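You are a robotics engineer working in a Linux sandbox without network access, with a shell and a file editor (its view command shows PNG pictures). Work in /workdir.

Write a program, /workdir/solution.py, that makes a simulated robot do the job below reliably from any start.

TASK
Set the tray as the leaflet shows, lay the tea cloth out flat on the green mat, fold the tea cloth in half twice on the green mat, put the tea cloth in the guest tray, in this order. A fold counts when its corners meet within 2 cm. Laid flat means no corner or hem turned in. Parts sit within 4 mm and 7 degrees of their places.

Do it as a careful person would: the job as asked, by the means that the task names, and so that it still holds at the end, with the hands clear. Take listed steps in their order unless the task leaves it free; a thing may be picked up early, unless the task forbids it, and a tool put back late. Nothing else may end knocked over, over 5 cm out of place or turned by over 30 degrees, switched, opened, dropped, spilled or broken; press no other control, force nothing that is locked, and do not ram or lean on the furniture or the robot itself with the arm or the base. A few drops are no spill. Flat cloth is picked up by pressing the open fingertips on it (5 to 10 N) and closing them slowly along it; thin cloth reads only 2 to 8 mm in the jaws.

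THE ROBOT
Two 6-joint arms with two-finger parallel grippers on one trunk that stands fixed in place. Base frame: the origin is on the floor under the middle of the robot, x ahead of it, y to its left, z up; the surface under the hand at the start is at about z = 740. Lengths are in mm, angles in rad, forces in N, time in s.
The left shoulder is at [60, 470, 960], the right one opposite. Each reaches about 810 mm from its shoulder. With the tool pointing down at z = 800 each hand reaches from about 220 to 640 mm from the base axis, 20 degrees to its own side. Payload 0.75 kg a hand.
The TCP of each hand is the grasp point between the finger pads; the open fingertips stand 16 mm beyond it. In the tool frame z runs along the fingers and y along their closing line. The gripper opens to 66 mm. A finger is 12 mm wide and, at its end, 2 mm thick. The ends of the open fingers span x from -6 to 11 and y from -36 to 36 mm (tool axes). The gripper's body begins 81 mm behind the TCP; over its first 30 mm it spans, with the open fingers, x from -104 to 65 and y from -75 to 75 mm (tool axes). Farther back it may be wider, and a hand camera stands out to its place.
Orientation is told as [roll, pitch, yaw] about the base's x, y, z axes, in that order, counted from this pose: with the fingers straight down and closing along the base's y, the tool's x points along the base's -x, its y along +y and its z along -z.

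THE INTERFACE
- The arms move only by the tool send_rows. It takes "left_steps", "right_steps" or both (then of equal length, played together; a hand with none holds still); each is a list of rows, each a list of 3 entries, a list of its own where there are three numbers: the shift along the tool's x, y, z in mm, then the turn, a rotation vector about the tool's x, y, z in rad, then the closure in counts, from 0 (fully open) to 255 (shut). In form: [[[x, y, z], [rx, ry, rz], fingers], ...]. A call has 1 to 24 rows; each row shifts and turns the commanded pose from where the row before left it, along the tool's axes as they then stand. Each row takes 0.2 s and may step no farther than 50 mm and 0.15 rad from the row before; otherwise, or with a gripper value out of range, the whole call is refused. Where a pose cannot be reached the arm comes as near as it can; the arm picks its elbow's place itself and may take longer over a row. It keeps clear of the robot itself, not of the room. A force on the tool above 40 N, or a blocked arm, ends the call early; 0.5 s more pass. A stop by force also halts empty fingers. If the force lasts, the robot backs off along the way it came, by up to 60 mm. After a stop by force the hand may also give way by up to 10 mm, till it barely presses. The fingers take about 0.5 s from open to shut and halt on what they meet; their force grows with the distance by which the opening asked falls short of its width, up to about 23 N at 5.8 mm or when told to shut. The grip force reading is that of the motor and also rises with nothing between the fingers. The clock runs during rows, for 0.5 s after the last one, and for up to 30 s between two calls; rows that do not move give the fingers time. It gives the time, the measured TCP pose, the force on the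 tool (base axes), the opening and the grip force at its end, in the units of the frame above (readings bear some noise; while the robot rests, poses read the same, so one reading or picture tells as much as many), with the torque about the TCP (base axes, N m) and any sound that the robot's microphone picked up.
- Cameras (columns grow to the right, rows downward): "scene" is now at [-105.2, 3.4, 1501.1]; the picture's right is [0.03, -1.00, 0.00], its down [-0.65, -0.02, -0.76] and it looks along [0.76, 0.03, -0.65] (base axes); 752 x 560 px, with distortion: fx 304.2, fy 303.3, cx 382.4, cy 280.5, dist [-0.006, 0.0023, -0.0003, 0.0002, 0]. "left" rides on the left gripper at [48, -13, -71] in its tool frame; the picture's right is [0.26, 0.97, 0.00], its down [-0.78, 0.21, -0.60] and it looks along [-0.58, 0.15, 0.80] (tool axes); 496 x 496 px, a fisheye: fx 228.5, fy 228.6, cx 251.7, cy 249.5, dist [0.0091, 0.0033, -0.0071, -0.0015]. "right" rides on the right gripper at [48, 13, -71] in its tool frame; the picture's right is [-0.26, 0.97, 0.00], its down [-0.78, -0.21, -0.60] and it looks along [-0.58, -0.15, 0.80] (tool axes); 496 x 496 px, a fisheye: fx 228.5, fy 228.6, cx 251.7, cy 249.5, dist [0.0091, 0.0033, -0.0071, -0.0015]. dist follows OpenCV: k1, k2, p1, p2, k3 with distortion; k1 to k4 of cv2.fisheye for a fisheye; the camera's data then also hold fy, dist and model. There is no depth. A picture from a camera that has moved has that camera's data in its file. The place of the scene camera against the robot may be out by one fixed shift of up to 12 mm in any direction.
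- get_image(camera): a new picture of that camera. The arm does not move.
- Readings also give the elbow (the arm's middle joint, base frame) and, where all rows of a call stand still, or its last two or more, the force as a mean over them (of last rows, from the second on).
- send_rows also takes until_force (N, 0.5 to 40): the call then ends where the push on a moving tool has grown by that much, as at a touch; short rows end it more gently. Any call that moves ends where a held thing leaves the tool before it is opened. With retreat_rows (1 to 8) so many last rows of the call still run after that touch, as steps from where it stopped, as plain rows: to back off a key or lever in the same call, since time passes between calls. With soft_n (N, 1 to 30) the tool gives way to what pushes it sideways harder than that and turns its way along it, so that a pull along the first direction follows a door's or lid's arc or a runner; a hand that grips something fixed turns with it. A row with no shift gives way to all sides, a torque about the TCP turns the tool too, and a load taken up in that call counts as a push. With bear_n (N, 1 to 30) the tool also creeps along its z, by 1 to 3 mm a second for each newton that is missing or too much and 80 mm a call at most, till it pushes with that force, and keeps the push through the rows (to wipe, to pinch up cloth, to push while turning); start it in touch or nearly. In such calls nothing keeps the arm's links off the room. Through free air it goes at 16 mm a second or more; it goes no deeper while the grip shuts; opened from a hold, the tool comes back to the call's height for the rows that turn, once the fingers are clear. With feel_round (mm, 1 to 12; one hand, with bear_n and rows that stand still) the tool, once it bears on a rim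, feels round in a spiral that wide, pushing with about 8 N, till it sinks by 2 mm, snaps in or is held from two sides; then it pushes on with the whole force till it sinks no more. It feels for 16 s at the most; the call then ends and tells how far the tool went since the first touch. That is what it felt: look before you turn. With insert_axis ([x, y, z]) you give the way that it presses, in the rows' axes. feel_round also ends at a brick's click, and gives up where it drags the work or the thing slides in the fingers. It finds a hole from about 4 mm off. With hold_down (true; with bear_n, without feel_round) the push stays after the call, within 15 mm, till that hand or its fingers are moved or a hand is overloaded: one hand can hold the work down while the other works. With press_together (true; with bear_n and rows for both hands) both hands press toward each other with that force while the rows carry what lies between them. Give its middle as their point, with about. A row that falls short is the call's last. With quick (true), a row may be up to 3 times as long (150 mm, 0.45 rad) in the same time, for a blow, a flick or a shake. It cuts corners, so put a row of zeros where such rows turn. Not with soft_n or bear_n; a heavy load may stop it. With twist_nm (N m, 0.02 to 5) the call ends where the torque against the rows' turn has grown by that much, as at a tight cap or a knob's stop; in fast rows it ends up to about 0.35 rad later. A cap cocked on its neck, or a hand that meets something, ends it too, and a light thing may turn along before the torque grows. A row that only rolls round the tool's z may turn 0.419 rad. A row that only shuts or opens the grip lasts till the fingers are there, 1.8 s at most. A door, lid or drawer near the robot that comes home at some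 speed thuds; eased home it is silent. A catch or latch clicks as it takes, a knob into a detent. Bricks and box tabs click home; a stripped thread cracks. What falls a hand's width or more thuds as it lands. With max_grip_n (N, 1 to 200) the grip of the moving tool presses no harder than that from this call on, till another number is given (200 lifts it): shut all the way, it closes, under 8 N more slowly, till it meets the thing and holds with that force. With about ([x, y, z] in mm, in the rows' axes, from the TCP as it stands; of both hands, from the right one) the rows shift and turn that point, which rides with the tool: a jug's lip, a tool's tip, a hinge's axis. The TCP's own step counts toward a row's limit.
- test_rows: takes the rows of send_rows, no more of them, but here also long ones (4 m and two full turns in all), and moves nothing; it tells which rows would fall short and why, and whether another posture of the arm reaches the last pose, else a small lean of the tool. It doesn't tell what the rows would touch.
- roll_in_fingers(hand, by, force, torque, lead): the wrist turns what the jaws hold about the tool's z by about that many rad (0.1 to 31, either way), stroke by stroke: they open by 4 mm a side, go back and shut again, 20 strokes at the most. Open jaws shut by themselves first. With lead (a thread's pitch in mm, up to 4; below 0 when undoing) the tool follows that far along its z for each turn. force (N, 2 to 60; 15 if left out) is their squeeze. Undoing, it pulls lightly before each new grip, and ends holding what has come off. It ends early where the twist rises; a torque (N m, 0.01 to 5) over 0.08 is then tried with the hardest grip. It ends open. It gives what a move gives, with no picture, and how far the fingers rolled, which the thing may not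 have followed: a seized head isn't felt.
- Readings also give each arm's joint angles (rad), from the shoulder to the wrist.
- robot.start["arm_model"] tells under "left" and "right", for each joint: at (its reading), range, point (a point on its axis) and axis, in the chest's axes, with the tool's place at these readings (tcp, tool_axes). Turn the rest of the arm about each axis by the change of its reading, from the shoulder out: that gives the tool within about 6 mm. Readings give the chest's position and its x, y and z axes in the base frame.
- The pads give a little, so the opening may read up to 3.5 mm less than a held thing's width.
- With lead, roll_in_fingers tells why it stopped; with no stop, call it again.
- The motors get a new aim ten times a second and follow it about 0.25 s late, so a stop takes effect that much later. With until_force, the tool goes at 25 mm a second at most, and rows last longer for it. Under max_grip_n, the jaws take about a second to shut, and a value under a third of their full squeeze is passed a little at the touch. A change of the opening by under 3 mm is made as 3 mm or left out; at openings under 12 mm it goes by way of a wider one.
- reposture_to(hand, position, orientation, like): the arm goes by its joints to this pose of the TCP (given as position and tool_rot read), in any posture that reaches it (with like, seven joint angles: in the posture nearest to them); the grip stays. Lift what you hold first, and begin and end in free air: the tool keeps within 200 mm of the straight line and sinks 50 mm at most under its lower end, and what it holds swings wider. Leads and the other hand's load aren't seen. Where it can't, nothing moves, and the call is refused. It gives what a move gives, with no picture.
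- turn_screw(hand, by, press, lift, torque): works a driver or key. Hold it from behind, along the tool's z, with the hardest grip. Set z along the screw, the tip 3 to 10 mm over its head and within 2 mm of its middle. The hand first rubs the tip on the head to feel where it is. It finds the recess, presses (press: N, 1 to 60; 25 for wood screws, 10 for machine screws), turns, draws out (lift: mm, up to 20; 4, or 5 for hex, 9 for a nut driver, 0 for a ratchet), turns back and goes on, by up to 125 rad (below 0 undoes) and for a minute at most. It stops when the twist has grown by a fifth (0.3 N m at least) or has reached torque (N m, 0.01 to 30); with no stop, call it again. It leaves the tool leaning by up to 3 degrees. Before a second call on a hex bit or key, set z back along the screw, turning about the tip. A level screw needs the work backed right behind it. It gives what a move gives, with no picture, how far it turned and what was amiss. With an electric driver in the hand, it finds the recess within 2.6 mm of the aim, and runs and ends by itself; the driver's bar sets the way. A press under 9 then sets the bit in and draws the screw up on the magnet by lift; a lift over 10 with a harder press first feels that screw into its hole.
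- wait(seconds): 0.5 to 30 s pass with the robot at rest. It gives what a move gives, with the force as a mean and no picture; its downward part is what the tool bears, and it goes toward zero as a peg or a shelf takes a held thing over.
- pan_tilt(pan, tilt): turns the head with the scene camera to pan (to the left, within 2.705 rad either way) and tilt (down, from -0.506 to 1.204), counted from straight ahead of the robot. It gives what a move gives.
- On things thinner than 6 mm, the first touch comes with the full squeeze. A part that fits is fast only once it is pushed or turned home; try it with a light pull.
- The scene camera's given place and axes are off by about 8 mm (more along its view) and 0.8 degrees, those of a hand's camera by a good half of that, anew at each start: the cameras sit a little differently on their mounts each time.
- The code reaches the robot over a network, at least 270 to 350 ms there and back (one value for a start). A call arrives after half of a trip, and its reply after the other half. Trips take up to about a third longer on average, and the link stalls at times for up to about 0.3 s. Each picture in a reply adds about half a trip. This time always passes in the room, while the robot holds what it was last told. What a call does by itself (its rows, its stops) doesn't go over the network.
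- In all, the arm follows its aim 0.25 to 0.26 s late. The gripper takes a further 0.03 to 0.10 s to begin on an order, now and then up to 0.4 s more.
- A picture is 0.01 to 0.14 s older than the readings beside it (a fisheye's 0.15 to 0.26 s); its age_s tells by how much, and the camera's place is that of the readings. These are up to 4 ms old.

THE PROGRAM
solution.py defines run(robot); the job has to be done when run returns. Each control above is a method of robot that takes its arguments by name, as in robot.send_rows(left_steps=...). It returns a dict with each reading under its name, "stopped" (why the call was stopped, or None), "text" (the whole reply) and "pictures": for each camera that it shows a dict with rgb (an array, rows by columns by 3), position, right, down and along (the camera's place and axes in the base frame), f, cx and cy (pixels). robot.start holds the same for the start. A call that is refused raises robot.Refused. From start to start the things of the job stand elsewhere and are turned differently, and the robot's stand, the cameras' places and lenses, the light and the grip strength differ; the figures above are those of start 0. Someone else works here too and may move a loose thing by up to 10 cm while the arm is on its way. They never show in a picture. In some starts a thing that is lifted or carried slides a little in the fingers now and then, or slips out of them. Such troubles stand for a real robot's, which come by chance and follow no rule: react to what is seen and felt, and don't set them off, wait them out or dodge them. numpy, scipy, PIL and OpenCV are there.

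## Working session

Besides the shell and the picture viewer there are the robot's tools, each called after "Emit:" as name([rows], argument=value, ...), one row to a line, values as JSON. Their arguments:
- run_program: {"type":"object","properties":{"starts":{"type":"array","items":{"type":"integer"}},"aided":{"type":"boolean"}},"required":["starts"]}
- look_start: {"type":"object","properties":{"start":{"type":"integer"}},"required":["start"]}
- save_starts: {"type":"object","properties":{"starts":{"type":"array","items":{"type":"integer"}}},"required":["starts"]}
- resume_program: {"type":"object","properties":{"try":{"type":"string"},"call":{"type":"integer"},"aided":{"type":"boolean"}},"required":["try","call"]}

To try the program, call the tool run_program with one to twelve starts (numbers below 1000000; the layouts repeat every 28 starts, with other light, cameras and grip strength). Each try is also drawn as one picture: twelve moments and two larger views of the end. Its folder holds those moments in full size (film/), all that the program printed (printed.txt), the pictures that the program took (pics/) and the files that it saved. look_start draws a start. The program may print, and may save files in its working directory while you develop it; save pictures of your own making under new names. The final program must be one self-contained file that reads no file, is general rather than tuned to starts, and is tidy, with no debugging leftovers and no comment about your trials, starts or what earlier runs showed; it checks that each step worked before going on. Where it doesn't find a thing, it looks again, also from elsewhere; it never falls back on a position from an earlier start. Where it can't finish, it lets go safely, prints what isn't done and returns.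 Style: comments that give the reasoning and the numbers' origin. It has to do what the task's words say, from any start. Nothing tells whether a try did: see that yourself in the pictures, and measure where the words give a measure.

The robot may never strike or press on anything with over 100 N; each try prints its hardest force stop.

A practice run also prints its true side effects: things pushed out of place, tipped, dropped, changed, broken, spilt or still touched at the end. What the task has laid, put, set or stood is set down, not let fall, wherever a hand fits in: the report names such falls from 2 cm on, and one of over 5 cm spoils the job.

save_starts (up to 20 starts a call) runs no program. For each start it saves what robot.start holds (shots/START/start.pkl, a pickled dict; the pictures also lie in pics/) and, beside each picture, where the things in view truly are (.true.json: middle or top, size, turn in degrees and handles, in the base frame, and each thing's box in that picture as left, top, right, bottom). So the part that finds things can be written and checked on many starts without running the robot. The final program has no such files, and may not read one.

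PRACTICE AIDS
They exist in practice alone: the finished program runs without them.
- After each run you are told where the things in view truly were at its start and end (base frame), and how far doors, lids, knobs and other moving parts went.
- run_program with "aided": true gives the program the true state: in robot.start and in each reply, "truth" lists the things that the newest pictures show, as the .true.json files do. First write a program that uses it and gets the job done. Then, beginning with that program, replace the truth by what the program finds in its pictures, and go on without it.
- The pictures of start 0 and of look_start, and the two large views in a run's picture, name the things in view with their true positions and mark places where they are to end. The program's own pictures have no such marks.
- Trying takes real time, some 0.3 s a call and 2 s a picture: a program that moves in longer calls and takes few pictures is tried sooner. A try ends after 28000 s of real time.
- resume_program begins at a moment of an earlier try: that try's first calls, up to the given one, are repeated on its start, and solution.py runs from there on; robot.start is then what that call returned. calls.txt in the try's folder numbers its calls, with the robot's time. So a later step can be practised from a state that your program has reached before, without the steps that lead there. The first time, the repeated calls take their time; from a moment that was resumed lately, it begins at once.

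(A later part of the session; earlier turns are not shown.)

View /workdir/v/a.png

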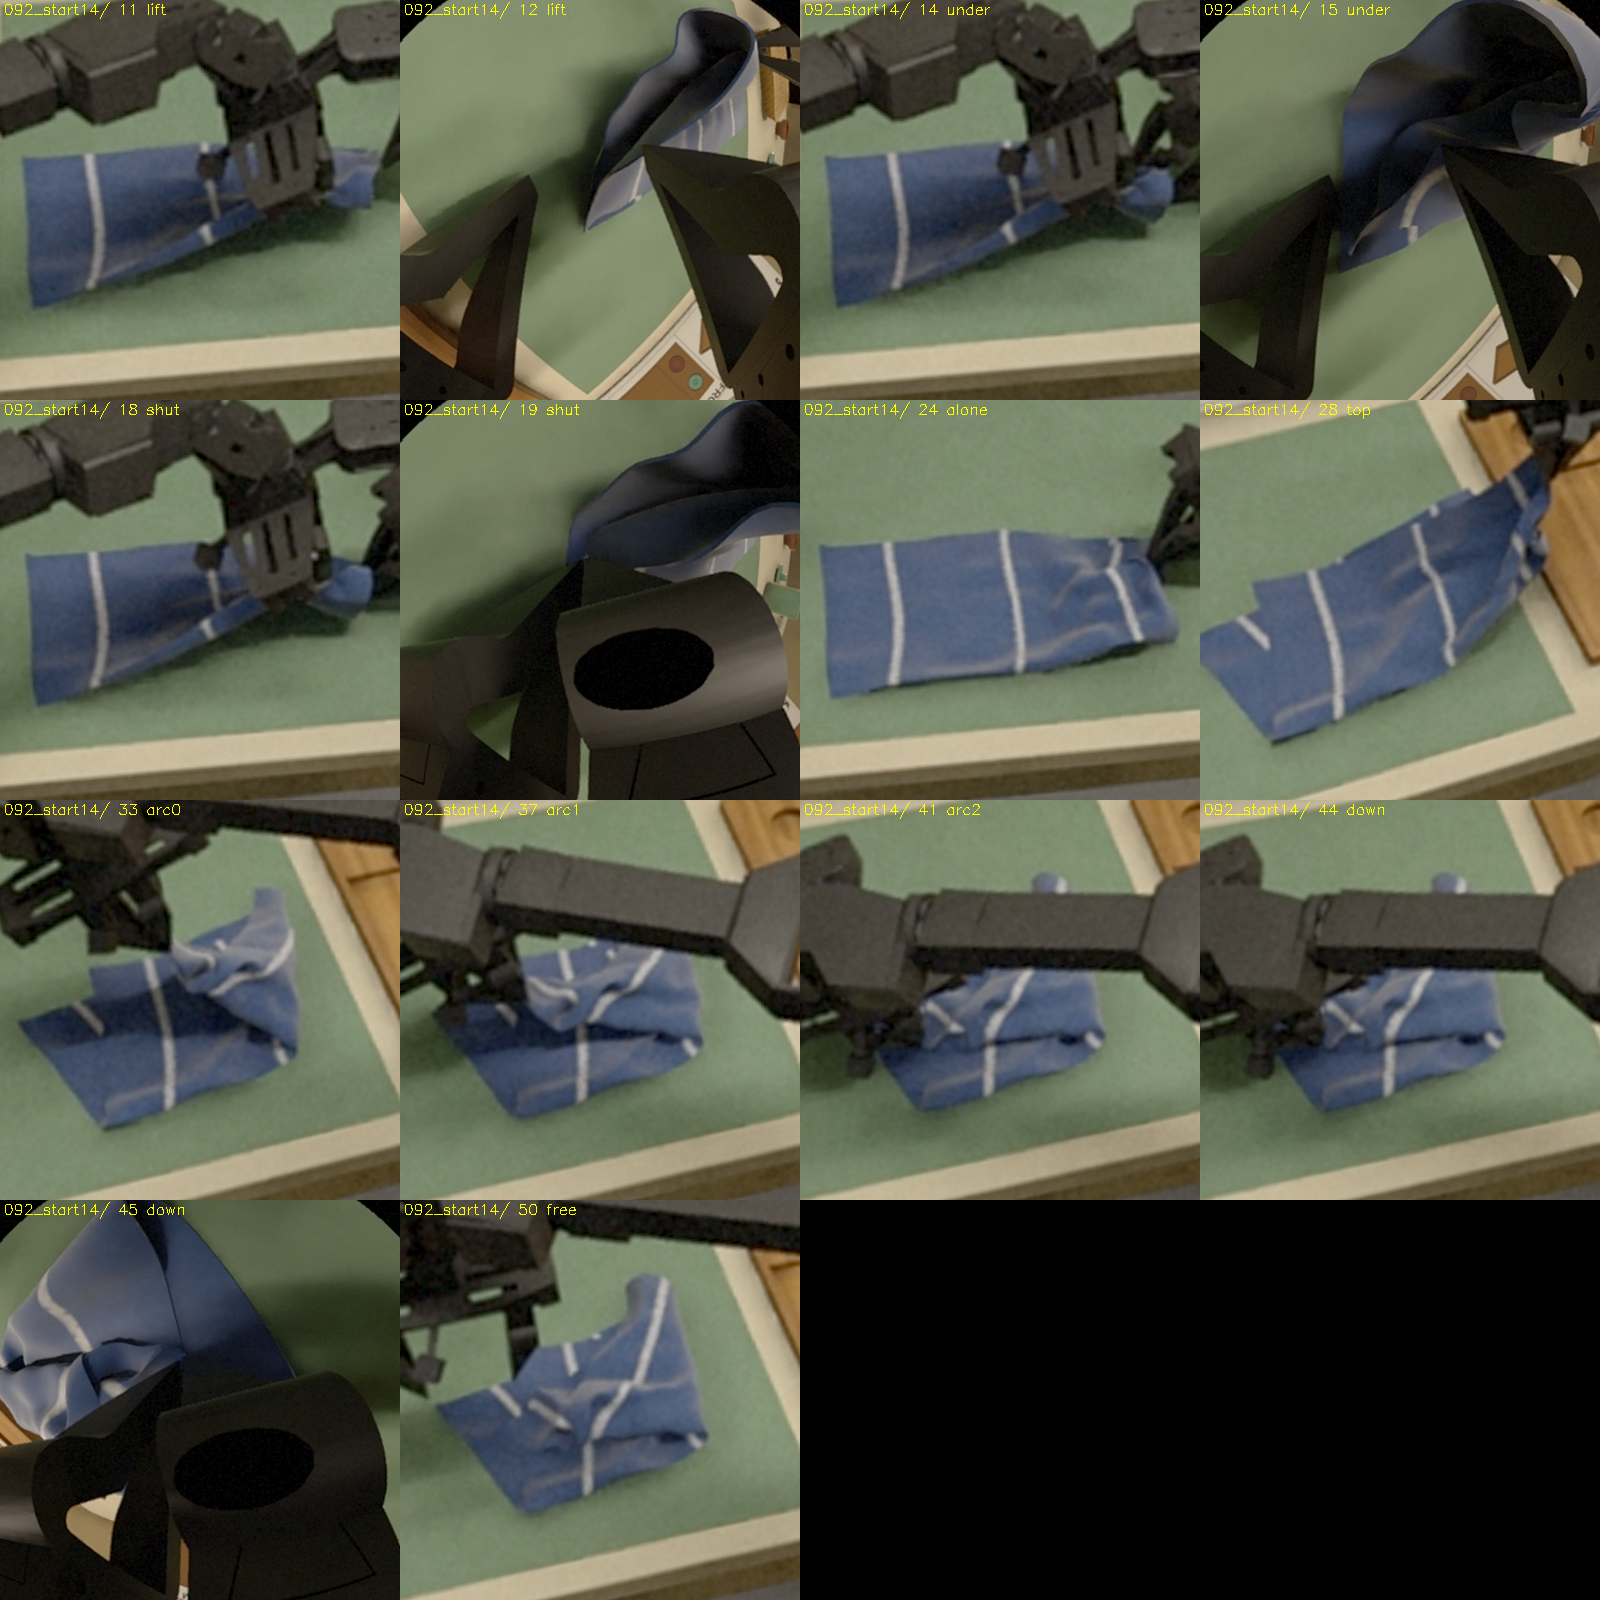

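```bash
cd /workdir; for s in 9 14 18 21 26; do echo == $s; awk '/first_fold/{f=1} f' runs/085_start$s/out.txt | grep -v SNAP | cut -c1-230 | head -36; done
```

```text
== 9
[97] > first_fold
[101] aim off [0.9, -1.2]
[106] press ('l', 'x 1.0 y 0.6 z 2.0 roll 0.5 tilt 0 F 8 up 1') ('r', 'x -1.2 y -2.3 z 3.0 roll -0.2 tilt 0 F 9 up 2')
[109] press ('r', 'x 1.0 y 0.8 z 3.2 roll 0.2 tilt 0 F 6 up -2')
[113] press ('r', 'x -2.1 y -2.0 z 3.0 roll -0.3 tilt 0 F 7 up -5')
[116] pinched [2.2, 2.2]
[120] halves ('l', 'true', [-112.0, 106.0], [741.0, 743.0], 'seen', False) ('r', 'true', [-110.0, 112.0], [741.0, 745.0], 'seen', False)
[131] SURVEY first_fold t 296 area 0.48 box 156 308 0.52 756.00 [[472, 206, 745], [471, -94, 741], [474, -98, 745], [467, 202, 746]] [300, 300, 6, 5, 304, 296]
[131] strip [402.4  47.3  -0. ] (array([149. , 147.7]), array([293.3, 306.2]))
[131] > second_fold
[138] press ('l', 'x -7.4 y 3.2 z 2.5 roll 0.7 tilt 23 F 2 up -4')
[145] press ('l', 'x -9.1 y 8.3 z 2.2 roll 1.2 tilt 23 F 5 up -12')
[152] press ('l', 'x -3.2 y 0.7 z 2.8 roll 0.1 tilt 25 F 4 up -2')
[159] scooped 0 tips [[365, -95, 836], [434, -139, 801]] w [1.9, 63.4] C [[463, 188, 746], [474, -111, 742], [455, -124, 753], [462, 176, 745]] [299, 300, 12, 23] 844.00
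[163] scooped 0 tips [[365, -95, 836], [431, -138, 800]] w [1.9, 63.4] C [[463, 188, 746], [474, -111, 743], [454, -124, 754], [462, 176, 745]] [299, 300, 12, 24] 844.00
[166] press ('l', 'x -4.3 y 1.2 z 4.1 roll 0.2 tilt 28 F 4 up -2')
[168] > recover the strip's corners could not be gripped together
[168] trying again: the strip's corners could not be gripped together
[173] SURVEY recover t 383 area 0.47 box 150 308 0.52 759.00 [[457, 193, 745], [490, -100, 741], [478, -113, 748], [457, 181, 745]] [295, 295, 12, 18, 307, 283]
[173] strip None (array([116., 153.]), array([300.2, 311.5]))
[175] SURVEY recover t 384 area 0.47 box 151 308 0.52 759.00 [[457, 193, 745], [490, -100, 741], [478, -113, 748], [457, 181, 745]] [295, 295, 12, 18, 307, 283]
[175] > hang_and_lay True True {'left': [309.0, 165.0], 'right': [358.0, -132.0]}
[185] pinched [2.2, 3.2]
[198] SURVEY hang_and_lay t 448 area 0.31 box 122 292 0.34 776.00 [[396, 165, 745], [417, -123, 741], [434, -127, 741], [390, 159, 747]] [289, 289, 8, 17, 294, 283]
[198] > hang_and_lay False True {'left': [397.0, 157.0], 'right': [433.0, -133.0]}
[208] pinched [3.5, 2.2]
[218] SURVEY hang_and_lay t 505 area 0.36 box 183 293 0.41 773.00 [[630, 148, 753], [439, -25, 744], [626, -131, 742], [620, 144, 749]] [258, 275, 11, 215, 279, 248]
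[218] > hang_and_lay True False {'left': [542.0, 160.0], 'right': [439.0, -31.0]}
[231] pinched [2.6, 2.6]
[233] STOP stopped in row 19 (left hand): the force on the tool changed by as much as was asked; the commanded pose now l
[244] SURVEY hang_and_lay t 573 area 0.55 box 246 278 0.59 773.00 [[357, 98, 745], [348, -146, 741], [537, 13, 745], [431, 190, 741]] [244, 206, 118, 247, 199, 346]
[244] > hang_and_lay False True {'left': [540.0, 6.0], 'right': [343.0, -152.0]}
[254] pinched [2.2, 2.6]
[256] STOP stopped in row 3 (right hand): the force on the tool changed by as much as was asked; the commanded pose now l
[265] SURVEY hang_and_lay t 632 area 0.85 lack 5.2 0.88 772.00 [[346, -151, 741], [600, -121, 756], [610, 146, 747], [321, 145, 742]] [256, 289, 297, 267, 397, 385]
[265] Traceback (most recent call last):
== 14
[87] > first_fold
[91] aim off [2.3, -2.1]
[95] press ('l', 'x -0.2 y 0.5 z 1.0 roll 0.2 tilt 0 F 9 up -1') ('r', 'x -0.9 y -1.0 z 1.5 roll -0.4 tilt 0 F 9 up 3')
[98] pinched [2.3, 2.3]
[102] halves ('l', 'true', [-110.0, 103.0], [741.0, 744.0], 'seen', False) ('r', 'true', [-108.0, 109.0], [741.0, 744.0], 'seen', False)
[113] SURVEY first_fold t 268 area 0.48 box 157 309 0.52 756.00 [[473, 127, 744], [475, -173, 741], [474, -176, 746], [468, 124, 745]] [300, 300, 6, 3, 303, 297]
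[113] strip [402.8 -28.4   0. ] (array([148.5, 150.5]), array([301.4, 303.8]))
[113] > second_fold
[119] press ('l', 'x -2.3 y 0.2 z 2.3 roll 0.1 tilt 44 F 5 up -2')
[132] scooped 0 tips [[364, -139, 840], [426, -165, 765]] w [3.4, 63.1] C [[465, 94, 745], [446, -159, 759], [388, -160, 776], [460, 90, 745]] [254, 260, 6, 58] 853.00
[136] scooped 0 tips [[364, -139, 841], [434, -213, 800]] w [3.4, 63.1] C [[465, 94, 745], [446, -159, 758], [389, -160, 777], [460, 90, 745]] [254, 260, 6, 57] 854.00
[139] press ('l', 'x -4.9 y -0.2 z 4.2 roll -0.1 tilt 46 F 4 up -2')
[141] > recover the strip's corners could not be gripped together
[141] trying again: the strip's corners could not be gripped together
[146] SURVEY recover t 356 area 0.43 box 151 295 0.48 775.00 [[464, 94, 745], [440, -202, 741], [385, -168, 742], [459, 90, 745]] [297, 268, 6, 65, 274, 293]
[146] strip None None
[148] SURVEY recover t 357 area 0.43 box 151 295 0.48 775.00 [[464, 94, 745], [440, -202, 741], [385, -168, 742], [459, 90, 745]] [297, 268, 6, 65, 274, 293]
[148] > hang_and_lay True True {'left': [310.0, 92.0], 'right': [327.0, -198.0]}
[157] pinched [2.4, 2.8]
[170] SURVEY hang_and_lay t 417 area 0.34 box 129 292 0.37 781.00 [[407, 93, 744], [393, -182, 741], [442, -186, 742], [421, 71, 741]] [275, 258, 26, 49, 281, 255]
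[170] > hang_and_lay True True {'left': [340.0, 100.0], 'right': [315.0, -192.0]}
[178] STOP stopped in row 8 (left hand): the held thing left the tool; the commanded pose is now the measured one
[181] pinched [3.1, 3.0]
[194] SURVEY hang_and_lay t 480 area 0.34 box 124 291 0.35 782.00 [[394, 101, 744], [388, -177, 741], [411, -189, 741], [431, 83, 744]] [278, 273, 41, 26, 290, 264]
[194] > hang_and_lay False True {'left': [432.0, 83.0], 'right': [426.0, -187.0]}
[205] pinched [2.3, 3.2]
[215] SURVEY hang_and_lay t 534 area 0.38 box 139 292 0.40 773.00 [[577, 72, 748], [622, -198, 741], [636, -204, 741], [598, 76, 742]] [274, 283, 21, 15, 282, 275]
[215] > hang_and_lay True True {'left': [546.0, 84.0], 'right': [509.0, -207.0]}
[224] pinched [4.4, 0.0]
[232] pinched [4.7]
[246] SURVEY hang_and_lay t 613 area 0.36 box 135 294 0.37 773.00 [[381, 89, 754], [353, -122, 741], [401, -190, 741], [400, 97, 742]] [213, 287, 21, 83, 280, 224]
[246] > hang_and_lay False True {'left': [404.0, 100.0], 'right': [416.0, -192.0]}
[254] STOP stopped in row 8 (left hand): the held thing left the tool; the commanded pose is now the measured one
[257] pinched [5.6, 2.5]
[267] SURVEY hang_and_lay t 672 area 0.37 box 174 290 0.40 779.00 [[608, 80, 756], [448, -87, 755], [604, -194, 741], [626, 96, 744]] [231, 291, 24, 189, 274, 255]
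[267] Traceback (most recent call last):
== 18
[122] > first_fold
[126] aim off [-1.7, -2.9]
[128] press ('l', 'x -1.3 y 2.7 z 1.0 roll 0.3 tilt 0 F 6 up -2') ('r', 'x 0.7 y -0.1 z 1.7 roll 0.2 tilt 0 F 8 up -2')
[132] press ('l', 'x -1.0 y 1.2 z 1.2 roll 0.2 tilt 0 F 5 up -4')
[135] pinched [2.3, 2.3]
[139] halves ('l', 'true', [-108.0, 112.0], [741.0, 741.0], 'seen', False) ('r', 'true', [-112.0, 104.0], [746.0, 741.0], 'seen', False)
[150] SURVEY first_fold t 348 area 0.48 box 158 308 0.52 756.00 [[471, -112, 742], [469, -105, 743], [474, 189, 742], [472, 187, 741]] [7, 3, 299, 294, 301, 292]
[150] strip [403.7  41.1   0. ] (array([143.4, 152. ]), array([298.7, 304.2]))
[150] > slide_for_pick
[150] > stroke {'left': ([393.0, 156.0], [1.0, 19.0]), 'right': ([394.0, -74.0], [-1.0, 19.0])}
[161] SURVEY stroke t 371 area 0.48 box 158 307 0.51 756.00 [[468, -94, 742], [466, -88, 743], [474, 205, 742], [471, 203, 741]] [6, 4, 297, 293, 299, 291]
[161] strip [401.6  58.5   0. ] (array([143.4, 152.8]), array([302.7, 297.2]))
[161] > second_fold
[167] press ('l', 'x -0.5 y -0.9 z 1.7 roll -0.1 tilt 23 F 5 up -2')
[171] press ('l', 'x -1.7 y 1.4 z 2.3 roll 0.2 tilt 18 F 4 up -3')
[178] press ('l', 'x -3.4 y 1.3 z 2.1 roll 0.2 tilt 23 F 3 up -2')
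[185] scooped 0 tips [[352, -68, 837], [437, -125, 805]] w [2.3, 61.8] C [[435, -117, 741], [411, -107, 757], [464, 179, 742], [461, 179, 741]] [26, 3, 297, 291] 847.00
[189] scooped 0 tips [[352, -68, 838], [431, -128, 798]] w [2.3, 61.8] C [[434, -117, 741], [411, -107, 757], [464, 179, 742], [461, 179, 741]] [25, 3, 297, 291] 847.00
[192] press ('l', 'x -1.0 y 2.8 z 2.7 roll 0.6 tilt 18 F 4 up -2')
[194] > recover the strip's corners could not be gripped together
[194] trying again: the strip's corners could not be gripped together
[198] SURVEY recover t 446 area 0.46 box 156 303 0.50 759.00 [[458, -114, 742], [438, -106, 745], [461, 178, 742], [458, 178, 741]] [22, 3, 292, 285, 292, 285]
[198] strip None (array([132.8, 153.5]), array([294.6, 291.1]))
[200] SURVEY recover t 448 area 0.46 box 155 302 0.50 759.00 [[458, -114, 742], [438, -106, 745], [461, 178, 742], [458, 178, 741]] [22, 3, 292, 285, 292, 285]
[200] > hang_and_lay False True {'left': [459.0, 176.0], 'right': [460.0, -115.0]}
[210] pinched [2.3, 2.6]
[220] SURVEY hang_and_lay t 504 area 0.38 box 176 291 0.44 774.00 [[620, -138, 741], [612, -124, 749], [631, 154, 754], [533, 38, 741]] [16, 152, 196, 279, 292, 180]
[220] > hang_and_lay True True {'left': [458.0, 114.0], 'right': [520.0, -122.0]}
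[229] pinched [2.0, 2.3]
[231] STOP stopped in row 2 (right hand): the force on the tool changed by as much as was asked; the commanded pose now l
[243] SURVEY hang_and_lay t 563 area 0.44 box 185 274 0.49 774.00 [[454, -116, 741], [425, -122, 744], [477, 126, 744], [371, 145, 741]] [30, 108, 274, 253, 243, 272]
[243] > hang_and_lay False True {'left': [477.0, 122.0], 'right': [453.0, -114.0]}
[255] pinched [2.3, 4.3]
[257] STOP stopped in row 3 (right hand): the force on the tool changed by as much as was asked; the commanded pose now l
[266] SURVEY hang_and_lay t 623 area 0.27 box 148 247 0.35 783.00 [[618, -111, 741], [595, -102, 742], [619, 142, 741], [489, 7, 741]] [25, 187, 175, 245, 253, 152]
[266] Traceback (most recent call last):
== 21
[112] > first_fold
[116] aim off [0.4, 0.6]
[119] press ('l', 'x -0.1 y 1.5 z 1.8 roll 0.2 tilt 0 F 9 up -0') ('r', 'x -1.7 y -0.4 z 2.4 roll 0.1 tilt 0 F 8 up -2')
[122] pinched [2.2, 2.2]
[126] halves ('l', 'true', [-110.0, 111.0], [741.0, 741.0], 'seen', False) ('r', 'true', [-115.0, 106.0], [741.0, 746.0], 'seen', False)
[137] SURVEY first_fold t 316 area 0.47 box 156 310 0.52 756.00 [[472, -197, 746], [470, -190, 749], [474, 106, 742], [473, 105, 741]] [7, 1, 302, 296, 303, 295]
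[137] strip [404.8 -44.6   0. ] (array([146.3, 151.8]), array([299., 306.]))
[137] > slide_for_pick
[137] > stroke {'left': ([394.0, 70.0], [-1.0, 12.0]), 'right': ([396.0, -160.0], [-3.0, 12.0])}
[146] SURVEY stroke t 337 area 0.47 box 156 309 0.52 756.00 [[469, -186, 747], [468, -179, 750], [472, 115, 742], [471, 114, 741]] [7, 1, 300, 294, 301, 293]
[146] strip [402.5 -34.3   0. ] (array([145.4, 151.9]), array([298.7, 303.8]))
[146] > second_fold
[152] press ('l', 'x -3.7 y 1.3 z 2.9 roll 0.5 tilt 41 F 2 up -2')
[163] scooped 1 tips [[359, -141, 841], [434, -163, 750]] w [1.9, 2.4] C [[459, -187, 784], [457, -189, 788], [472, 81, 742], [470, 79, 741]] [3, 3, 266, 270] 850.00
[164] picked tips [[359, -141, 841], [434, -163, 750]] w [1.9, 2.4] C [[459, -187, 784], [457, -189, 788], [472, 81, 742], [470, 79, 741]] [3, 3, 266, 270] 850.00
[164] tilt 0.72 in hand [[-25.0, 4.0, -42.0], [-23.0, 5.0, -46.0]]
[171] foot goal [478.  -97.4  -0. ] seen [499.8 -61.7   0.2] 0.22 true [[458, 36, 916], [452, 35, 919], [506, -60, 743], [491, -66, 744]] [6, 16, 107, 109]
[174] corners seen [[505.0, -50.0], [504.0, -51.0]] true [[486, -25, 875], [482, -26, 879], [506, -52, 743], [490, -59, 744]] [4, 17, 34, 35]
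[184] SURVEY second_fold t 430 area 0.24 box 166 163 0.27 772.00 [[497, -87, 744], [496, -85, 749], [503, -53, 741], [484, -63, 742]] [2, 21, 27, 33, 35, 25]
[184] packet [414.  -11.6   0.1] (array([167. , 163.2]), 0.9706783979013152)
[184] strip None None
[184] > into_tray
[191] press ('r', 'x 2.5 y 1.2 z 4.7 roll 0.7 tilt 11 F 9 up 1')
[194] pinched [4.1]
[203] SURVEY into_tray t 481 area 0.28 box 161 183 0.29 778.00 [[508, -322, 750], [506, -323, 756], [469, -305, 749], [484, -339, 747]] [2, 37, 29, 41, 43, 27]
[203] packet None (array([161.7, 183.6]), 1.121557204954678)
[203] strip None None
[205] SURVEY into_tray t 483 area 0.28 box 161 183 0.29 778.00 [[508, -322, 750], [506, -323, 756], [469, -305, 749], [484, -339, 747]] [2, 37, 29, 41, 43, 27]
[205] > draw_out False
[214] pinched [2.6]
[220] SURVEY draw_out t 521 area 0.42 box 178 290 0.38 790.00 [[619, -93, 748], [614, -97, 756], [457, -309, 747], [490, -312, 747]] [6, 33, 254, 264, 270, 248]
[220] > draw_out False
[228] pinched [2.4]
[236] SURVEY draw_out t 569 area 0.44 box 161 290 0.47 775.00 [[294, -76, 746], [302, -72, 747], [432, -314, 754], [452, -308, 759]] [9, 21, 281, 275, 275, 280]
[236] > hang_and_lay False True {'left': [438.0, -41.0], 'right': [568.0, -265.0]}
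[246] pinched [2.2, 1.9]
== 26
[109] > first_fold
[113] aim off [-1.5, -0.1]
[120] press ('l', 'x -0.7 y 4.0 z 1.6 roll 0.6 tilt 0 F 9 up -1') ('r', 'x 0.8 y -0.6 z 1.1 roll -0.3 tilt 0 F 8 up 1')
[124] press ('l', 'x 0.3 y 0.3 z 1.6 roll 0.2 tilt 0 F 7 up -4')
[128] press ('l', 'x -1.7 y 2.2 z 1.8 roll 0.6 tilt 0 F 5 up -5')
[131] pinched [2.3, 2.3]
[135] halves ('l', 'true', [-108.0, 112.0], [744.0, 741.0], 'seen', False) ('r', 'true', [-108.0, 112.0], [745.0, 744.0], 'seen', False)
[146] SURVEY first_fold t 326 area 0.49 box 156 309 0.53 755.00 [[473, 127, 742], [471, 123, 741], [469, -174, 742], [466, -170, 748]] [4, 5, 297, 297, 301, 293]
[146] strip [401.3 -25.3   0. ] (array([150. , 150.3]), array([302.3, 301.6]))
[146] > second_fold
[152] press ('l', 'x -3.9 y 0.7 z 3.4 roll 0.0 tilt 48 F 4 up -2')
[163] scooped 1 tips [[365, -144, 839], [428, -152, 749]] w [1.9, 2.9] C [[468, 115, 742], [466, 112, 741], [456, -163, 742], [460, -157, 768]] [4, 7, 272, 275] 841.00
[164] picked tips [[365, -144, 839], [428, -152, 749]] w [1.9, 2.9] C [[468, 115, 742], [466, 112, 741], [456, -163, 742], [460, -157, 768]] [4, 7, 272, 275] 841.00
[164] tilt 0.84 in hand [[-27.0, -14.0, -2.0], [-31.0, 8.0, -18.0]]
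[171] foot goal [ 480.4 -102.4   -0. ] seen [ 478.3 -106.    -0. ] -0.03 true [[479, -109, 742], [477, -108, 744], [457, 66, 870], [455, 59, 901]] [2, 7, 170, 175]
[174] corners seen [[477.0, -107.0], [476.0, -109.0]] true [[478, -109, 742], [477, -108, 745], [477, -34, 831], [473, -41, 861]] [1, 8, 68, 74]
[183] SURVEY second_fold t 419 area 0.26 box 168 150 0.28 765.00 [[436, -129, 741], [433, -129, 743], [446, -130, 741], [422, -125, 756]] [3, 25, 15, 13, 10, 12]
[183] packet [372.3 -52.5  -0. ] (array([168.3, 150.1]), 1.0276201005046481)
[183] strip None None
[183] > into_tray
[191] press ('r', 'x 3.5 y -0.6 z 4.2 roll 0.2 tilt 11 F 8 up 4')
[192] STOP stopped in row 8 (right hand): the held thing left the tool; the commanded pose is now the measured one
[195] pinched [2.3]
[205] SURVEY into_tray t 469 area 0.29 box 160 202 0.30 779.00 [[420, -261, 756], [422, -266, 761], [461, -303, 759], [458, -327, 762]] [5, 24, 76, 54, 59, 71]
[205] packet None (array([160.9, 202.8]), 1.1429932499913498)
[205] strip None None
[207] SURVEY into_tray t 470 area 0.29 box 160 203 0.30 779.00 [[420, -261, 756], [422, -266, 761], [461, -303, 759], [458, -327, 762]] [5, 24, 76, 54, 59, 71]
[207] > draw_out False
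[213] STOP stopped in row 1 (right hand): the held thing left the tool; the commanded pose is now the measured one
[216] pinched [2.9]
[224] SURVEY draw_out t 510 area 0.28 box 166 196 0.30 772.00 [[557, -156, 743], [550, -165, 745], [555, -216, 747], [534, -229, 757]] [11, 25, 77, 51, 60, 66]
[224] > draw_out False
[232] pinched [2.7]
[238] SURVEY draw_out t 550 area 0.27 box 162 190 0.30 765.00 [[452, -54, 743], [445, -59, 744], [431, -94, 745], [409, -110, 754]] [9, 27, 71, 38, 45, 62]
[238] > hang_and_lay False False {'left': [456.0, -52.0], 'right': [356.0, -226.0]}
[251] pinched [3.0, 2.1]
```

```bash
cd /workdir && cut -c1-230 runs/074_start22/out.txt; sed -n '/^@harness/,$p' runs/074_start22/solution.py | tail -30; grep -E "^KT|KT=" runs/074_start22/solution.py | tail -1; cut -c1-230 runs/091_start14/out.txt
```

```text
[162] RESUME 071_start22:162
[163] start [[329, -102, 838], [398, -112, 748]] [1.8, 3.1] [[422, -140, 756], [426, -123, 772], [444, 146, 742], [439, 145, 741]] [17, 5, 286, 270] 846.00
[166] top [[330, -138, 891], [433, -135, 874]] [1.8, 2.6] [[458, -158, 892], [454, -150, 902], [450, 64, 742], [445, 63, 741]] [9, 5, 221, 214] 902.00
[171] arc0 [[322, 2, 851], [425, -1, 849]] [1.8, 2.6] [[451, -17, 875], [439, -14, 880], [450, 65, 742], [445, 64, 741]] [12, 5, 81, 80] 880.00
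[175] arc1 [[317, 43, 799], [422, 34, 795]] [1.8, 2.6] [[448, 20, 821], [435, 24, 827], [450, 65, 742], [445, 64, 741]] [14, 5, 44, 44] 827.00
[179] arc2 [[319, 48, 757], [425, 43, 756]] [2.0, 3.1] [[451, 27, 781], [437, 32, 788], [449, 66, 743], [444, 64, 741]] [15, 5, 38, 36] 788.00
[181] SNAP
[183] open [[325, 50, 757], [439, 36, 755]] [24.0, 24.0] [[456, 14, 775], [439, 15, 780], [450, 65, 742], [445, 64, 741]] [17, 5, 51, 51] 784.00
[185] free [[289, 47, 813], [449, 8, 814]] [24.0, 24.0] [[445, 2, 749], [424, 13, 768], [450, 65, 742], [445, 64, 741]] [24, 5, 62, 58] 774.00
[190] SURVEY in t 427 area 0.21 box 155 142 0.23 774.00 [[445, 2, 749], [424, 13, 768], [450, 65, 742], [445, 64, 741]] [24, 5, 62, 58, 63, 55]
[190] SNAP
[190] real 91.73
@harness
def run(robot):
    A,x=resume(robot); J=job(A,x); held,foot=x['held'],x['foot']; C=tc(A,'start'); X=435
    def go(pts,v=12):
        ps=[bothA(A,*p) for p in pts]; A.move({h:[p[h] for p in ps] for h in HANDS},v)
    go([(X-15,-125,70,.4,100),(X,-135,110,.8),(X,YF-205,135,1.15)]); C=tc(A,'top',HANDS)
    for k,angles in enumerate(((0,20,40),(55,70),(80,90))):
        f=C[foot].mean(0); end=f[:2]+[-22,-GY]; cy=f[1]-150
        go([(X+(end[0]-X)*min(1,a/60),cy+(end[1]-cy)*np.sin(np.radians(a)),12+(135-12)*np.cos(np.radians(a)),1.57+np.radians(a)) for a in angles],8); C=tc(A,'arc%d'%k,HANDS)
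    snap(A,things=J.room.things,held=held,foot=foot)
    A.grip(HANDS,[24.]); tc(A,'open'); J.back_off(HANDS); tc(A,'free',HANDS); J.survey()
KT=(.6,.7,.6,.3,0); KL=(.25,.3,.4,.5,.55); ST=(.73,.7,.4,.35); ROLL=.85;YF=70;GY=25
[113] RESUME 085_start14:113
[115] SURVEY in t 270 area 0.48 box 156 310 0.52 756.00 [[473, 127, 744], [475, -173, 741], [474, -176, 746], [468, 124, 745]] [300, 300, 6, 3, 303, 297]
[115] SNAP
[115] strip [402.5 -28.4   0. ] (array([148.2, 150.7]), array([300.9, 303.4]))
[115] goal [460.    0.   -1.6]
[115] > turn_strip
[122] > stroke {'left': ([422.0, 67.0], [136.0, -87.0]), 'right': ([383.0, -124.0], [-21.0, 144.0])}
[125] SURVEY stroke t 298 area 0.48 box 310 154 0.51 756.00 [[622, -67, 745], [325, -73, 741], [323, -71, 744], [617, -64, 745]] [297, 294, 6, 3, 299, 292]
[125] SNAP
[125] strip [465.3   2.2  -1.6] (array([150.8, 144.9]), array([293.8, 301.1]))
[125] goal [460.    0.   -1.6]
[125] > second_fold
[129] edge aim [('l', [[118.0, 5.0], [119.0, 3.0]]), ('r', [[-23.0, -14.0], [-26.0, -12.0]])]
[136] press ('l', 'x 0.6 y -0.1 z 1.9 roll -2.5 tilt 19 F 10 up 1') ('r', 'x 3.3 y -0.9 z 2.5 roll 2.4 tilt 19 F 9 up -0')
[140] pinched tips [[342, 52, 759], [352, -42, 763]] w [4.6, 3.1] C [[614, -59, 745], [343, -61, 758], [350, -66, 766], [608, -56, 746]] [271, 258, 7, 9] 777.00
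[140] in hand [[107.0, 1.0, 36.0], [115.0, -6.0, 30.0]]
[147] foot goal [460.   0.   0.] seen [480.4  18.    0.1] 0.07 true [[484, -57, 745], [286, -75, 884], [291, -77, 892], [479, -54, 746]] [199, 189, 6, 5]
[150] down tips [[450, 69, 757], [456, -37, 753]] w [4.4, 2.8] C [[481, -57, 744], [449, -52, 759], [453, -60, 750], [475, -54, 744]] [32, 23, 7, 9] 771.00
[158] SURVEY second_fold t 363 area 0.26 box 173 152 0.28 772.00 [[482, -59, 742], [470, -59, 757], [516, -60, 748], [476, -56, 743]] [12, 40, 7, 46, 34, 7]
[158] SNAP
[158] > into_tray
[161] edge aim [('r', [[-34.0, -19.0], [-40.0, -16.0]])]
[163] press ('r', 'x -1.3 y -0.5 z 2.1 roll 5.0 tilt 5 F 9 up -2')
[167] pinched tips [[293, 641, 986], [437, -20, 763]] w [60.4, 6.2] C [[481, -50, 746], [482, -7, 797], [509, -50, 785], [465, -42, 767]] [43, 45, 18, 51] 797.00
[167] in hand [[-29.0, -21.0, -4.0], [-45.0, -28.0, 17.0]]
[171] down tips [[293, 641, 986], [412, -448, 762]] w [60.4, 5.8] C [[476, -332, 747], [459, -471, 789], [483, -487, 761], [441, -468, 750]] [140, 46, 141, 29] 793.00
[178] SURVEY into_tray t 409 area 0.25 box 156 183 0.27 782.00 [[475, -332, 747], [455, -496, 761], [480, -495, 761], [452, -479, 747]] [165, 32, 149, 25, 163, 17]
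[178] SNAP
[178] packet None (array([156.9, 183.6]), 0.9895808380876978) in tray [ -56.6 -112.3] [101.   72.7]
[178] Traceback (most recent call last):
  File "solution.py", line 2392, in go
    try: f(Rec(robot))
         ~^^^^^^^^^^^^
  File "solution.py", line 2522, in run
    J.second_fold(place); s=J.survey(); J.into_tray(s.place,s.size[1]); s=J.survey(); J.packet(s)
                                                                                      ~~~~~~~~^^^
  File "solution.py", line 2439, in packet
    if r is None or J.last=='into_tray' and not J.in_tray(shape): raise TimeoutError
                                                                  ^^^^^^^^^^^^^^^^^^
TimeoutError

[178] real 305.79
```

```bash
cd /workdir && for r in $(ls runs | grep -E '^0(86|87|88|89|90)'); do echo == $r; grep -E "edge aim|press|pinched|in hand|foot|down|SURVEY" runs/$r/out.txt | cut -c1-220 | head -14; done; sed -n '/def pinch_edges/,/def second_fold/p' /tmp/src_090/84_folding.py;  sed -n '/def pick_end/,/def second_fold/p' /tmp/src_089/84_folding.py; grep -n "EDGE_" /tmp/src_089/84_folding.py /tmp/src_090/84_folding.py | head
```

```text
== 086_start14
== 087_start14
[119] pinched [2.2]
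[120] pinched [[293, 640, 987], [456, -160, 756]] [60.1, 2.2] [[481, 105, 745], [477, -190, 741], [475, -161, 767], [481, 94, 746]] [295, 255, 11, 29] 771.00
[120]   in hand right 2.20 [2 1] [[-19.0, -1.0, -11.0], [-21.0, -30.0, 15.0]]
[123]   in hand right 2.20 [2 1] [[-19.0, -0.0, -11.0], [-21.0, -49.0, 70.0]]
[135] pinched [3.6]
[136] pinched [[463, 81, 755], [292, -642, 986]] [3.6, 49.4] [[472, 82, 767], [494, -164, 741], [488, -165, 753], [478, 83, 770]] [247, 248, 6, 6] 781.00
[136]   in hand left 3.60 [0 3] [[-9.0, 1.0, -12.0], [-15.0, 2.0, -15.0]]
[139]   in hand left 3.60 [0 3] [[-8.0, 1.0, -12.0], [-14.0, 2.0, -15.0]]
[154] pinched [3.1]
[155] pinched [[292, 640, 988], [471, -143, 756]] [64.2, 3.1] [[497, 94, 748], [491, -143, 755], [494, -146, 772], [500, 90, 748]] [237, 236, 5, 4] 784.00
[155]   in hand right 3.10 [1 2] [[-20.0, 0.0, 1.0], [-23.0, -3.0, -16.0]]
[158]   in hand right 3.10 [1 2] [[-20.0, -0.0, 1.0], [-23.0, -3.0, -16.0]]
[171] pinched [8.6]
[172] pinched [[483, 76, 770], [290, -641, 982]] [8.6, 49.1] [[499, 80, 783], [501, -158, 742], [506, -166, 749], [496, 80, 788]] [238, 246, 3, 9] 791.00
== 088_start14
[115] SURVEY in t 270 area 0.48 box 156 310 0.52 756.00 [[473, 127, 744], [475, -173, 741], [474, -176, 746], [468, 124, 745]] [300, 300, 6, 3, 303, 297]
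[121] SURVEY stroke t 292 area 0.48 box 307 154 0.52 757.00 [[372, 134, 744], [598, -59, 741], [599, -62, 745], [363, 124, 746]] [297, 300, 13, 3, 300, 298]
== 089_start14
[115] SURVEY in t 270 area 0.48 box 156 310 0.52 756.00 [[473, 127, 744], [475, -173, 741], [474, -176, 746], [468, 124, 745]] [300, 300, 6, 3, 303, 297]
[122] SURVEY stroke t 293 area 0.48 box 308 154 0.52 756.00 [[370, 133, 745], [598, -58, 741], [599, -61, 744], [366, 127, 746]] [297, 299, 7, 3, 300, 297]
[131] SURVEY stroke t 318 area 0.48 box 301 155 0.51 757.00 [[317, 63, 744], [613, 50, 741], [615, 49, 744], [318, 55, 745]] [296, 297, 8, 2, 298, 295]
[135] edge aim [('l', [[-18.0, 15.0], [-26.0, 17.0]]), ('r', [[114.0, -16.0], [121.0, -18.0]])]
[137] press ('l', 'x -0.7 y -0.7 z 1.9 roll -3.0 tilt 19 F 11 up -2') ('r', 'x 2.4 y -1.5 z 2.3 roll 2.1 tilt 19 F 10 up -2')
[141] pinched tips [[349, 31, 759], [346, -62, 762]] w [2.9, 3.4] C [[349, 44, 784], [604, 55, 741], [606, 54, 744], [352, 41, 790]] [255, 254, 4, 2] 790.00
[141] in hand [[-5.0, 1.0, -27.0], [0.0, -3.0, -32.0]]
[149] foot goal [350. -15.   0.] seen [323.2 -27.2   0.1] 0.07 true [[501, 44, 896], [309, 40, 741], [316, 49, 742], [505, 41, 902]] [192, 189, 5, 11]
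[152] down tips [[336, 22, 752], [341, -74, 751]] w [2.9, 3.4] C [[329, 32, 775], [317, 42, 741], [324, 50, 741], [331, 28, 782]] [16, 23, 4, 11] 784.00
[158] SURVEY second_fold t 384 area 0.26 box 159 164 0.26 786.00 [[308, 31, 752], [316, 42, 741], [324, 50, 741], [302, 20, 752]] [14, 37, 13, 11, 25, 26]
== 090_start14
[115] SURVEY in t 270 area 0.48 box 156 310 0.52 756.00 [[473, 127, 744], [475, -173, 741], [474, -176, 746], [468, 124, 745]] [300, 300, 6, 3, 303, 297]
[121] SURVEY stroke t 293 area 0.48 box 308 155 0.53 756.00 [[369, 134, 744], [599, -59, 741], [599, -61, 744], [365, 128, 745]] [300, 301, 7, 2, 302, 300]
[131] SURVEY stroke t 319 area 0.48 box 302 154 0.50 757.00 [[318, 71, 744], [611, 45, 741], [613, 44, 744], [319, 63, 745]] [294, 295, 8, 2, 296, 293]
[135] edge aim [('l', [[-19.0, 16.0], [-27.0, 17.0]]), ('r', [[116.0, -14.0], [123.0, -15.0]])]
[141] press ('l', 'x 2.8 y -0.9 z 1.9 roll -2.6 tilt 19 F 10 up -0') ('r', 'x 1.6 y 0.2 z 3.0 roll 2.7 tilt 19 F 10 up -2')
[145] pinched tips [[348, 36, 761], [340, -58, 762]] w [4.4, 4.3] C [[350, 57, 777], [607, 44, 741], [607, 45, 744], [348, 55, 775]] [257, 259, 3, 1] 786.00
[145] in hand [[-13.0, 2.0, -20.0], [-15.0, -0.0, -22.0]]
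[153] foot goal [350. -15.   0.] seen [331.1 -31.7   0.1] 0.06 true [[501, 58, 888], [324, 10, 741], [324, 44, 744], [498, 56, 883]] [183, 174, 4, 34]
[156] down tips [[358, 24, 755], [362, -86, 751]] w [3.2, 5.0] C [[354, 43, 771], [326, 11, 741], [328, 45, 743], [353, 41, 766]] [43, 25, 2, 34] 790.00
[162] SURVEY second_fold t 390 area 0.26 box 169 161 0.27 796.00 [[333, 33, 757], [326, 10, 741], [329, 45, 742], [324, 25, 750]] [24, 21, 12, 35, 13, 15]
[165] edge aim [('r', [[69.0, 100.0], [69.0, 116.0]])]
[168] press ('r', 'x -1.0 y 0.2 z 2.5 roll 5.4 tilt 5 F 12 up 0')
[172] pinched tips [[287, 641, 984], [405, -66, 761]] w [59.2, 4.1] C [[332, 20, 754], [325, -4, 741], [328, 41, 741], [322, 13, 748]] [25, 29, 12, 45] 807.00
[172] in hand [[72.0, 71.0, 20.0], [62.0, 94.0, 7.0]]
    def pinch_edges(self, poses, inward, thickness):
        """Pinch layers of that thickness astride their edge. The inner finger stays and pins them, so
        they can't shift on each other; the outer one sweeps them up. For that it has to reach down to
        the mat, so the hands are rolled toward it."""
        def rolled(pose, opening, height=0.0):
            roll = turn(at(-left_of(inward), 0.0) * thickness / max(opening, 20.0))
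            return pose[0] + at((EDGE_GRIP - opening) / 2 * inward, height), roll @ pose[1]

        arms = self.arms
        self.come_over({hand: rolled(pose, EDGE_GRIP, 30.0) for hand, pose in poses.items()}, EDGE_GRIP)
        heights = self.bear_down({hand: rolled(pose, EDGE_GRIP) for hand, pose in poses.items()}, EDGE_FORCE)
        arms.move({hand: rolled(pose, 14.0, heights[hand]) for hand, pose in poses.items()}, 2.8, (EDGE_GRIP, 14.0), free=False)
        arms.grip(poses, [0, 0])
        poses = {hand: (rolled(pose, 14.0)[0], pose[1]) for hand, pose in poses.items()}
        arms.move({hand: (point + 20 * UP, axes) for hand, (point, axes) in poses.items()}, SLOW)
        return poses

    def end_poses(self, edges, yaw):
        """Both hands astride the strip's near end at edges[hand]. Back to back and tilted, they just clear each other."""
        inward = -left_of(heading(yaw))
        poses = {hand: self.touching(hand, edges[hand] + (EDGE_DEPTH - EDGE_GRIP / 2) * inward,
                                     yaw + np.pi * (hand == "right"), EDGE_GRIP, -0.32) for hand in HANDS}
        if not all(poses.values()) or hands_apart(list(poses.values())) < 3:
            raise Trouble("there is no room to pinch the strip's end")
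        return poses

    def pick_end(self, place):
        """Take the strip's near end with both hands. Returns their poses."""
        out, inward = heading(place[2]), -left_of(heading(place[2]))
        edges = {hand: world(place, [SIDE[hand] * (HALF / 2 - 20), HALF]) for hand in HANDS}
        seen = self.close_up(self.end_poses(edges, place[2]), 70.0, 180.0)
        if not all(seen.values()):
            raise Trouble("the strip's end is not where it was")
        for hand, shape in seen.items():
            side = shape.inside(edges[hand] + 25 * inward, -SIDE[hand] * out, 19.0)
            edges[hand] = shape.inside(side - 25 * inward, inward, 0.0)
        poses = self.pinch_edges(self.end_poses(edges, place[2]), inward, 2.2)
        # One layer, doubled by the pinch, reads about 2.2 mm.
        if self.arms.opening["left"] < 2.8 or not self.arms.holds("right"):
            raise Trouble("the strip's corners could not be gripped together")
        return poses

    def second_fold(self, place):
    def pick_end(self, place):
        """Take the strip's near end with both hands. Returns their poses."""
        out, inward = heading(place[2]), -left_of(heading(place[2]))
        edges = {hand: world(place, [SIDE[hand] * (HALF / 2 - 20), HALF]) for hand in HANDS}
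        seen = self.close_up(self.end_poses(edges, place[2]), 70.0, 180.0)
        if not all(seen.values()):
            raise Trouble("the strip's end is not where it was")
        for hand, shape in seen.items():
            side = shape.inside(edges[hand] + 25 * inward, -SIDE[hand] * out, 19.0)
            edges[hand] = shape.inside(side - 25 * inward, inward, 0.0)
        poses = self.pinch_edges(self.end_poses(edges, place[2]), inward, 2.2)
        # One layer, doubled by the pinch, reads about 2.2 mm.
        if self.arms.opening["left"] < 2.8 or not self.arms.holds("right"):
            raise Trouble("the strip's corners could not be gripped together")
        return poses

    def second_fold(self, place):
/tmp/src_089/84_folding.py:13:EDGE_GRIP, EDGE_DEPTH = 49.0, 41.0      # astride an edge: the opening, and how far in the inner finger stands
/tmp/src_089/84_folding.py:14:EDGE_FORCE = 10.0
/tmp/src_089/84_folding.py:15:END_HANG = CLOTH - EDGE_DEPTH           # what hangs below the fingertips from an end
/tmp/src_089/84_folding.py:130:            return pose[0] + at((EDGE_GRIP - opening) / 2 * inward, height), roll @ pose[1]
/tmp/src_089/84_folding.py:133:        self.come_over({hand: rolled(pose, EDGE_GRIP, 30.0) for hand, pose in poses.items()}, EDGE_GRIP)
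/tmp/src_089/84_folding.py:134:        heights = self.bear_down({hand: rolled(pose, EDGE_GRIP) for hand, pose in poses.items()}, EDGE_FORCE)
/tmp/src_089/84_folding.py:135:        arms.move({hand: rolled(pose, 14.0, heights[hand]) for hand, pose in poses.items()}, 2.8, (EDGE_GRIP, 14.0), free=False)
/tmp/src_089/84_folding.py:144:        poses = {hand: self.touching(hand, edges[hand] + (EDGE_DEPTH - EDGE_GRIP / 2) * inward,
/tmp/src_089/84_folding.py:145:                                     yaw + np.pi * (hand == "right"), EDGE_GRIP, -0.32) for hand in HANDS}
/tmp/src_090/84_folding.py:13:EDGE_GRIP, EDGE_DEPTH = 49.0, 41.0      # astride an edge: the opening, and how far in the inner finger stands
```

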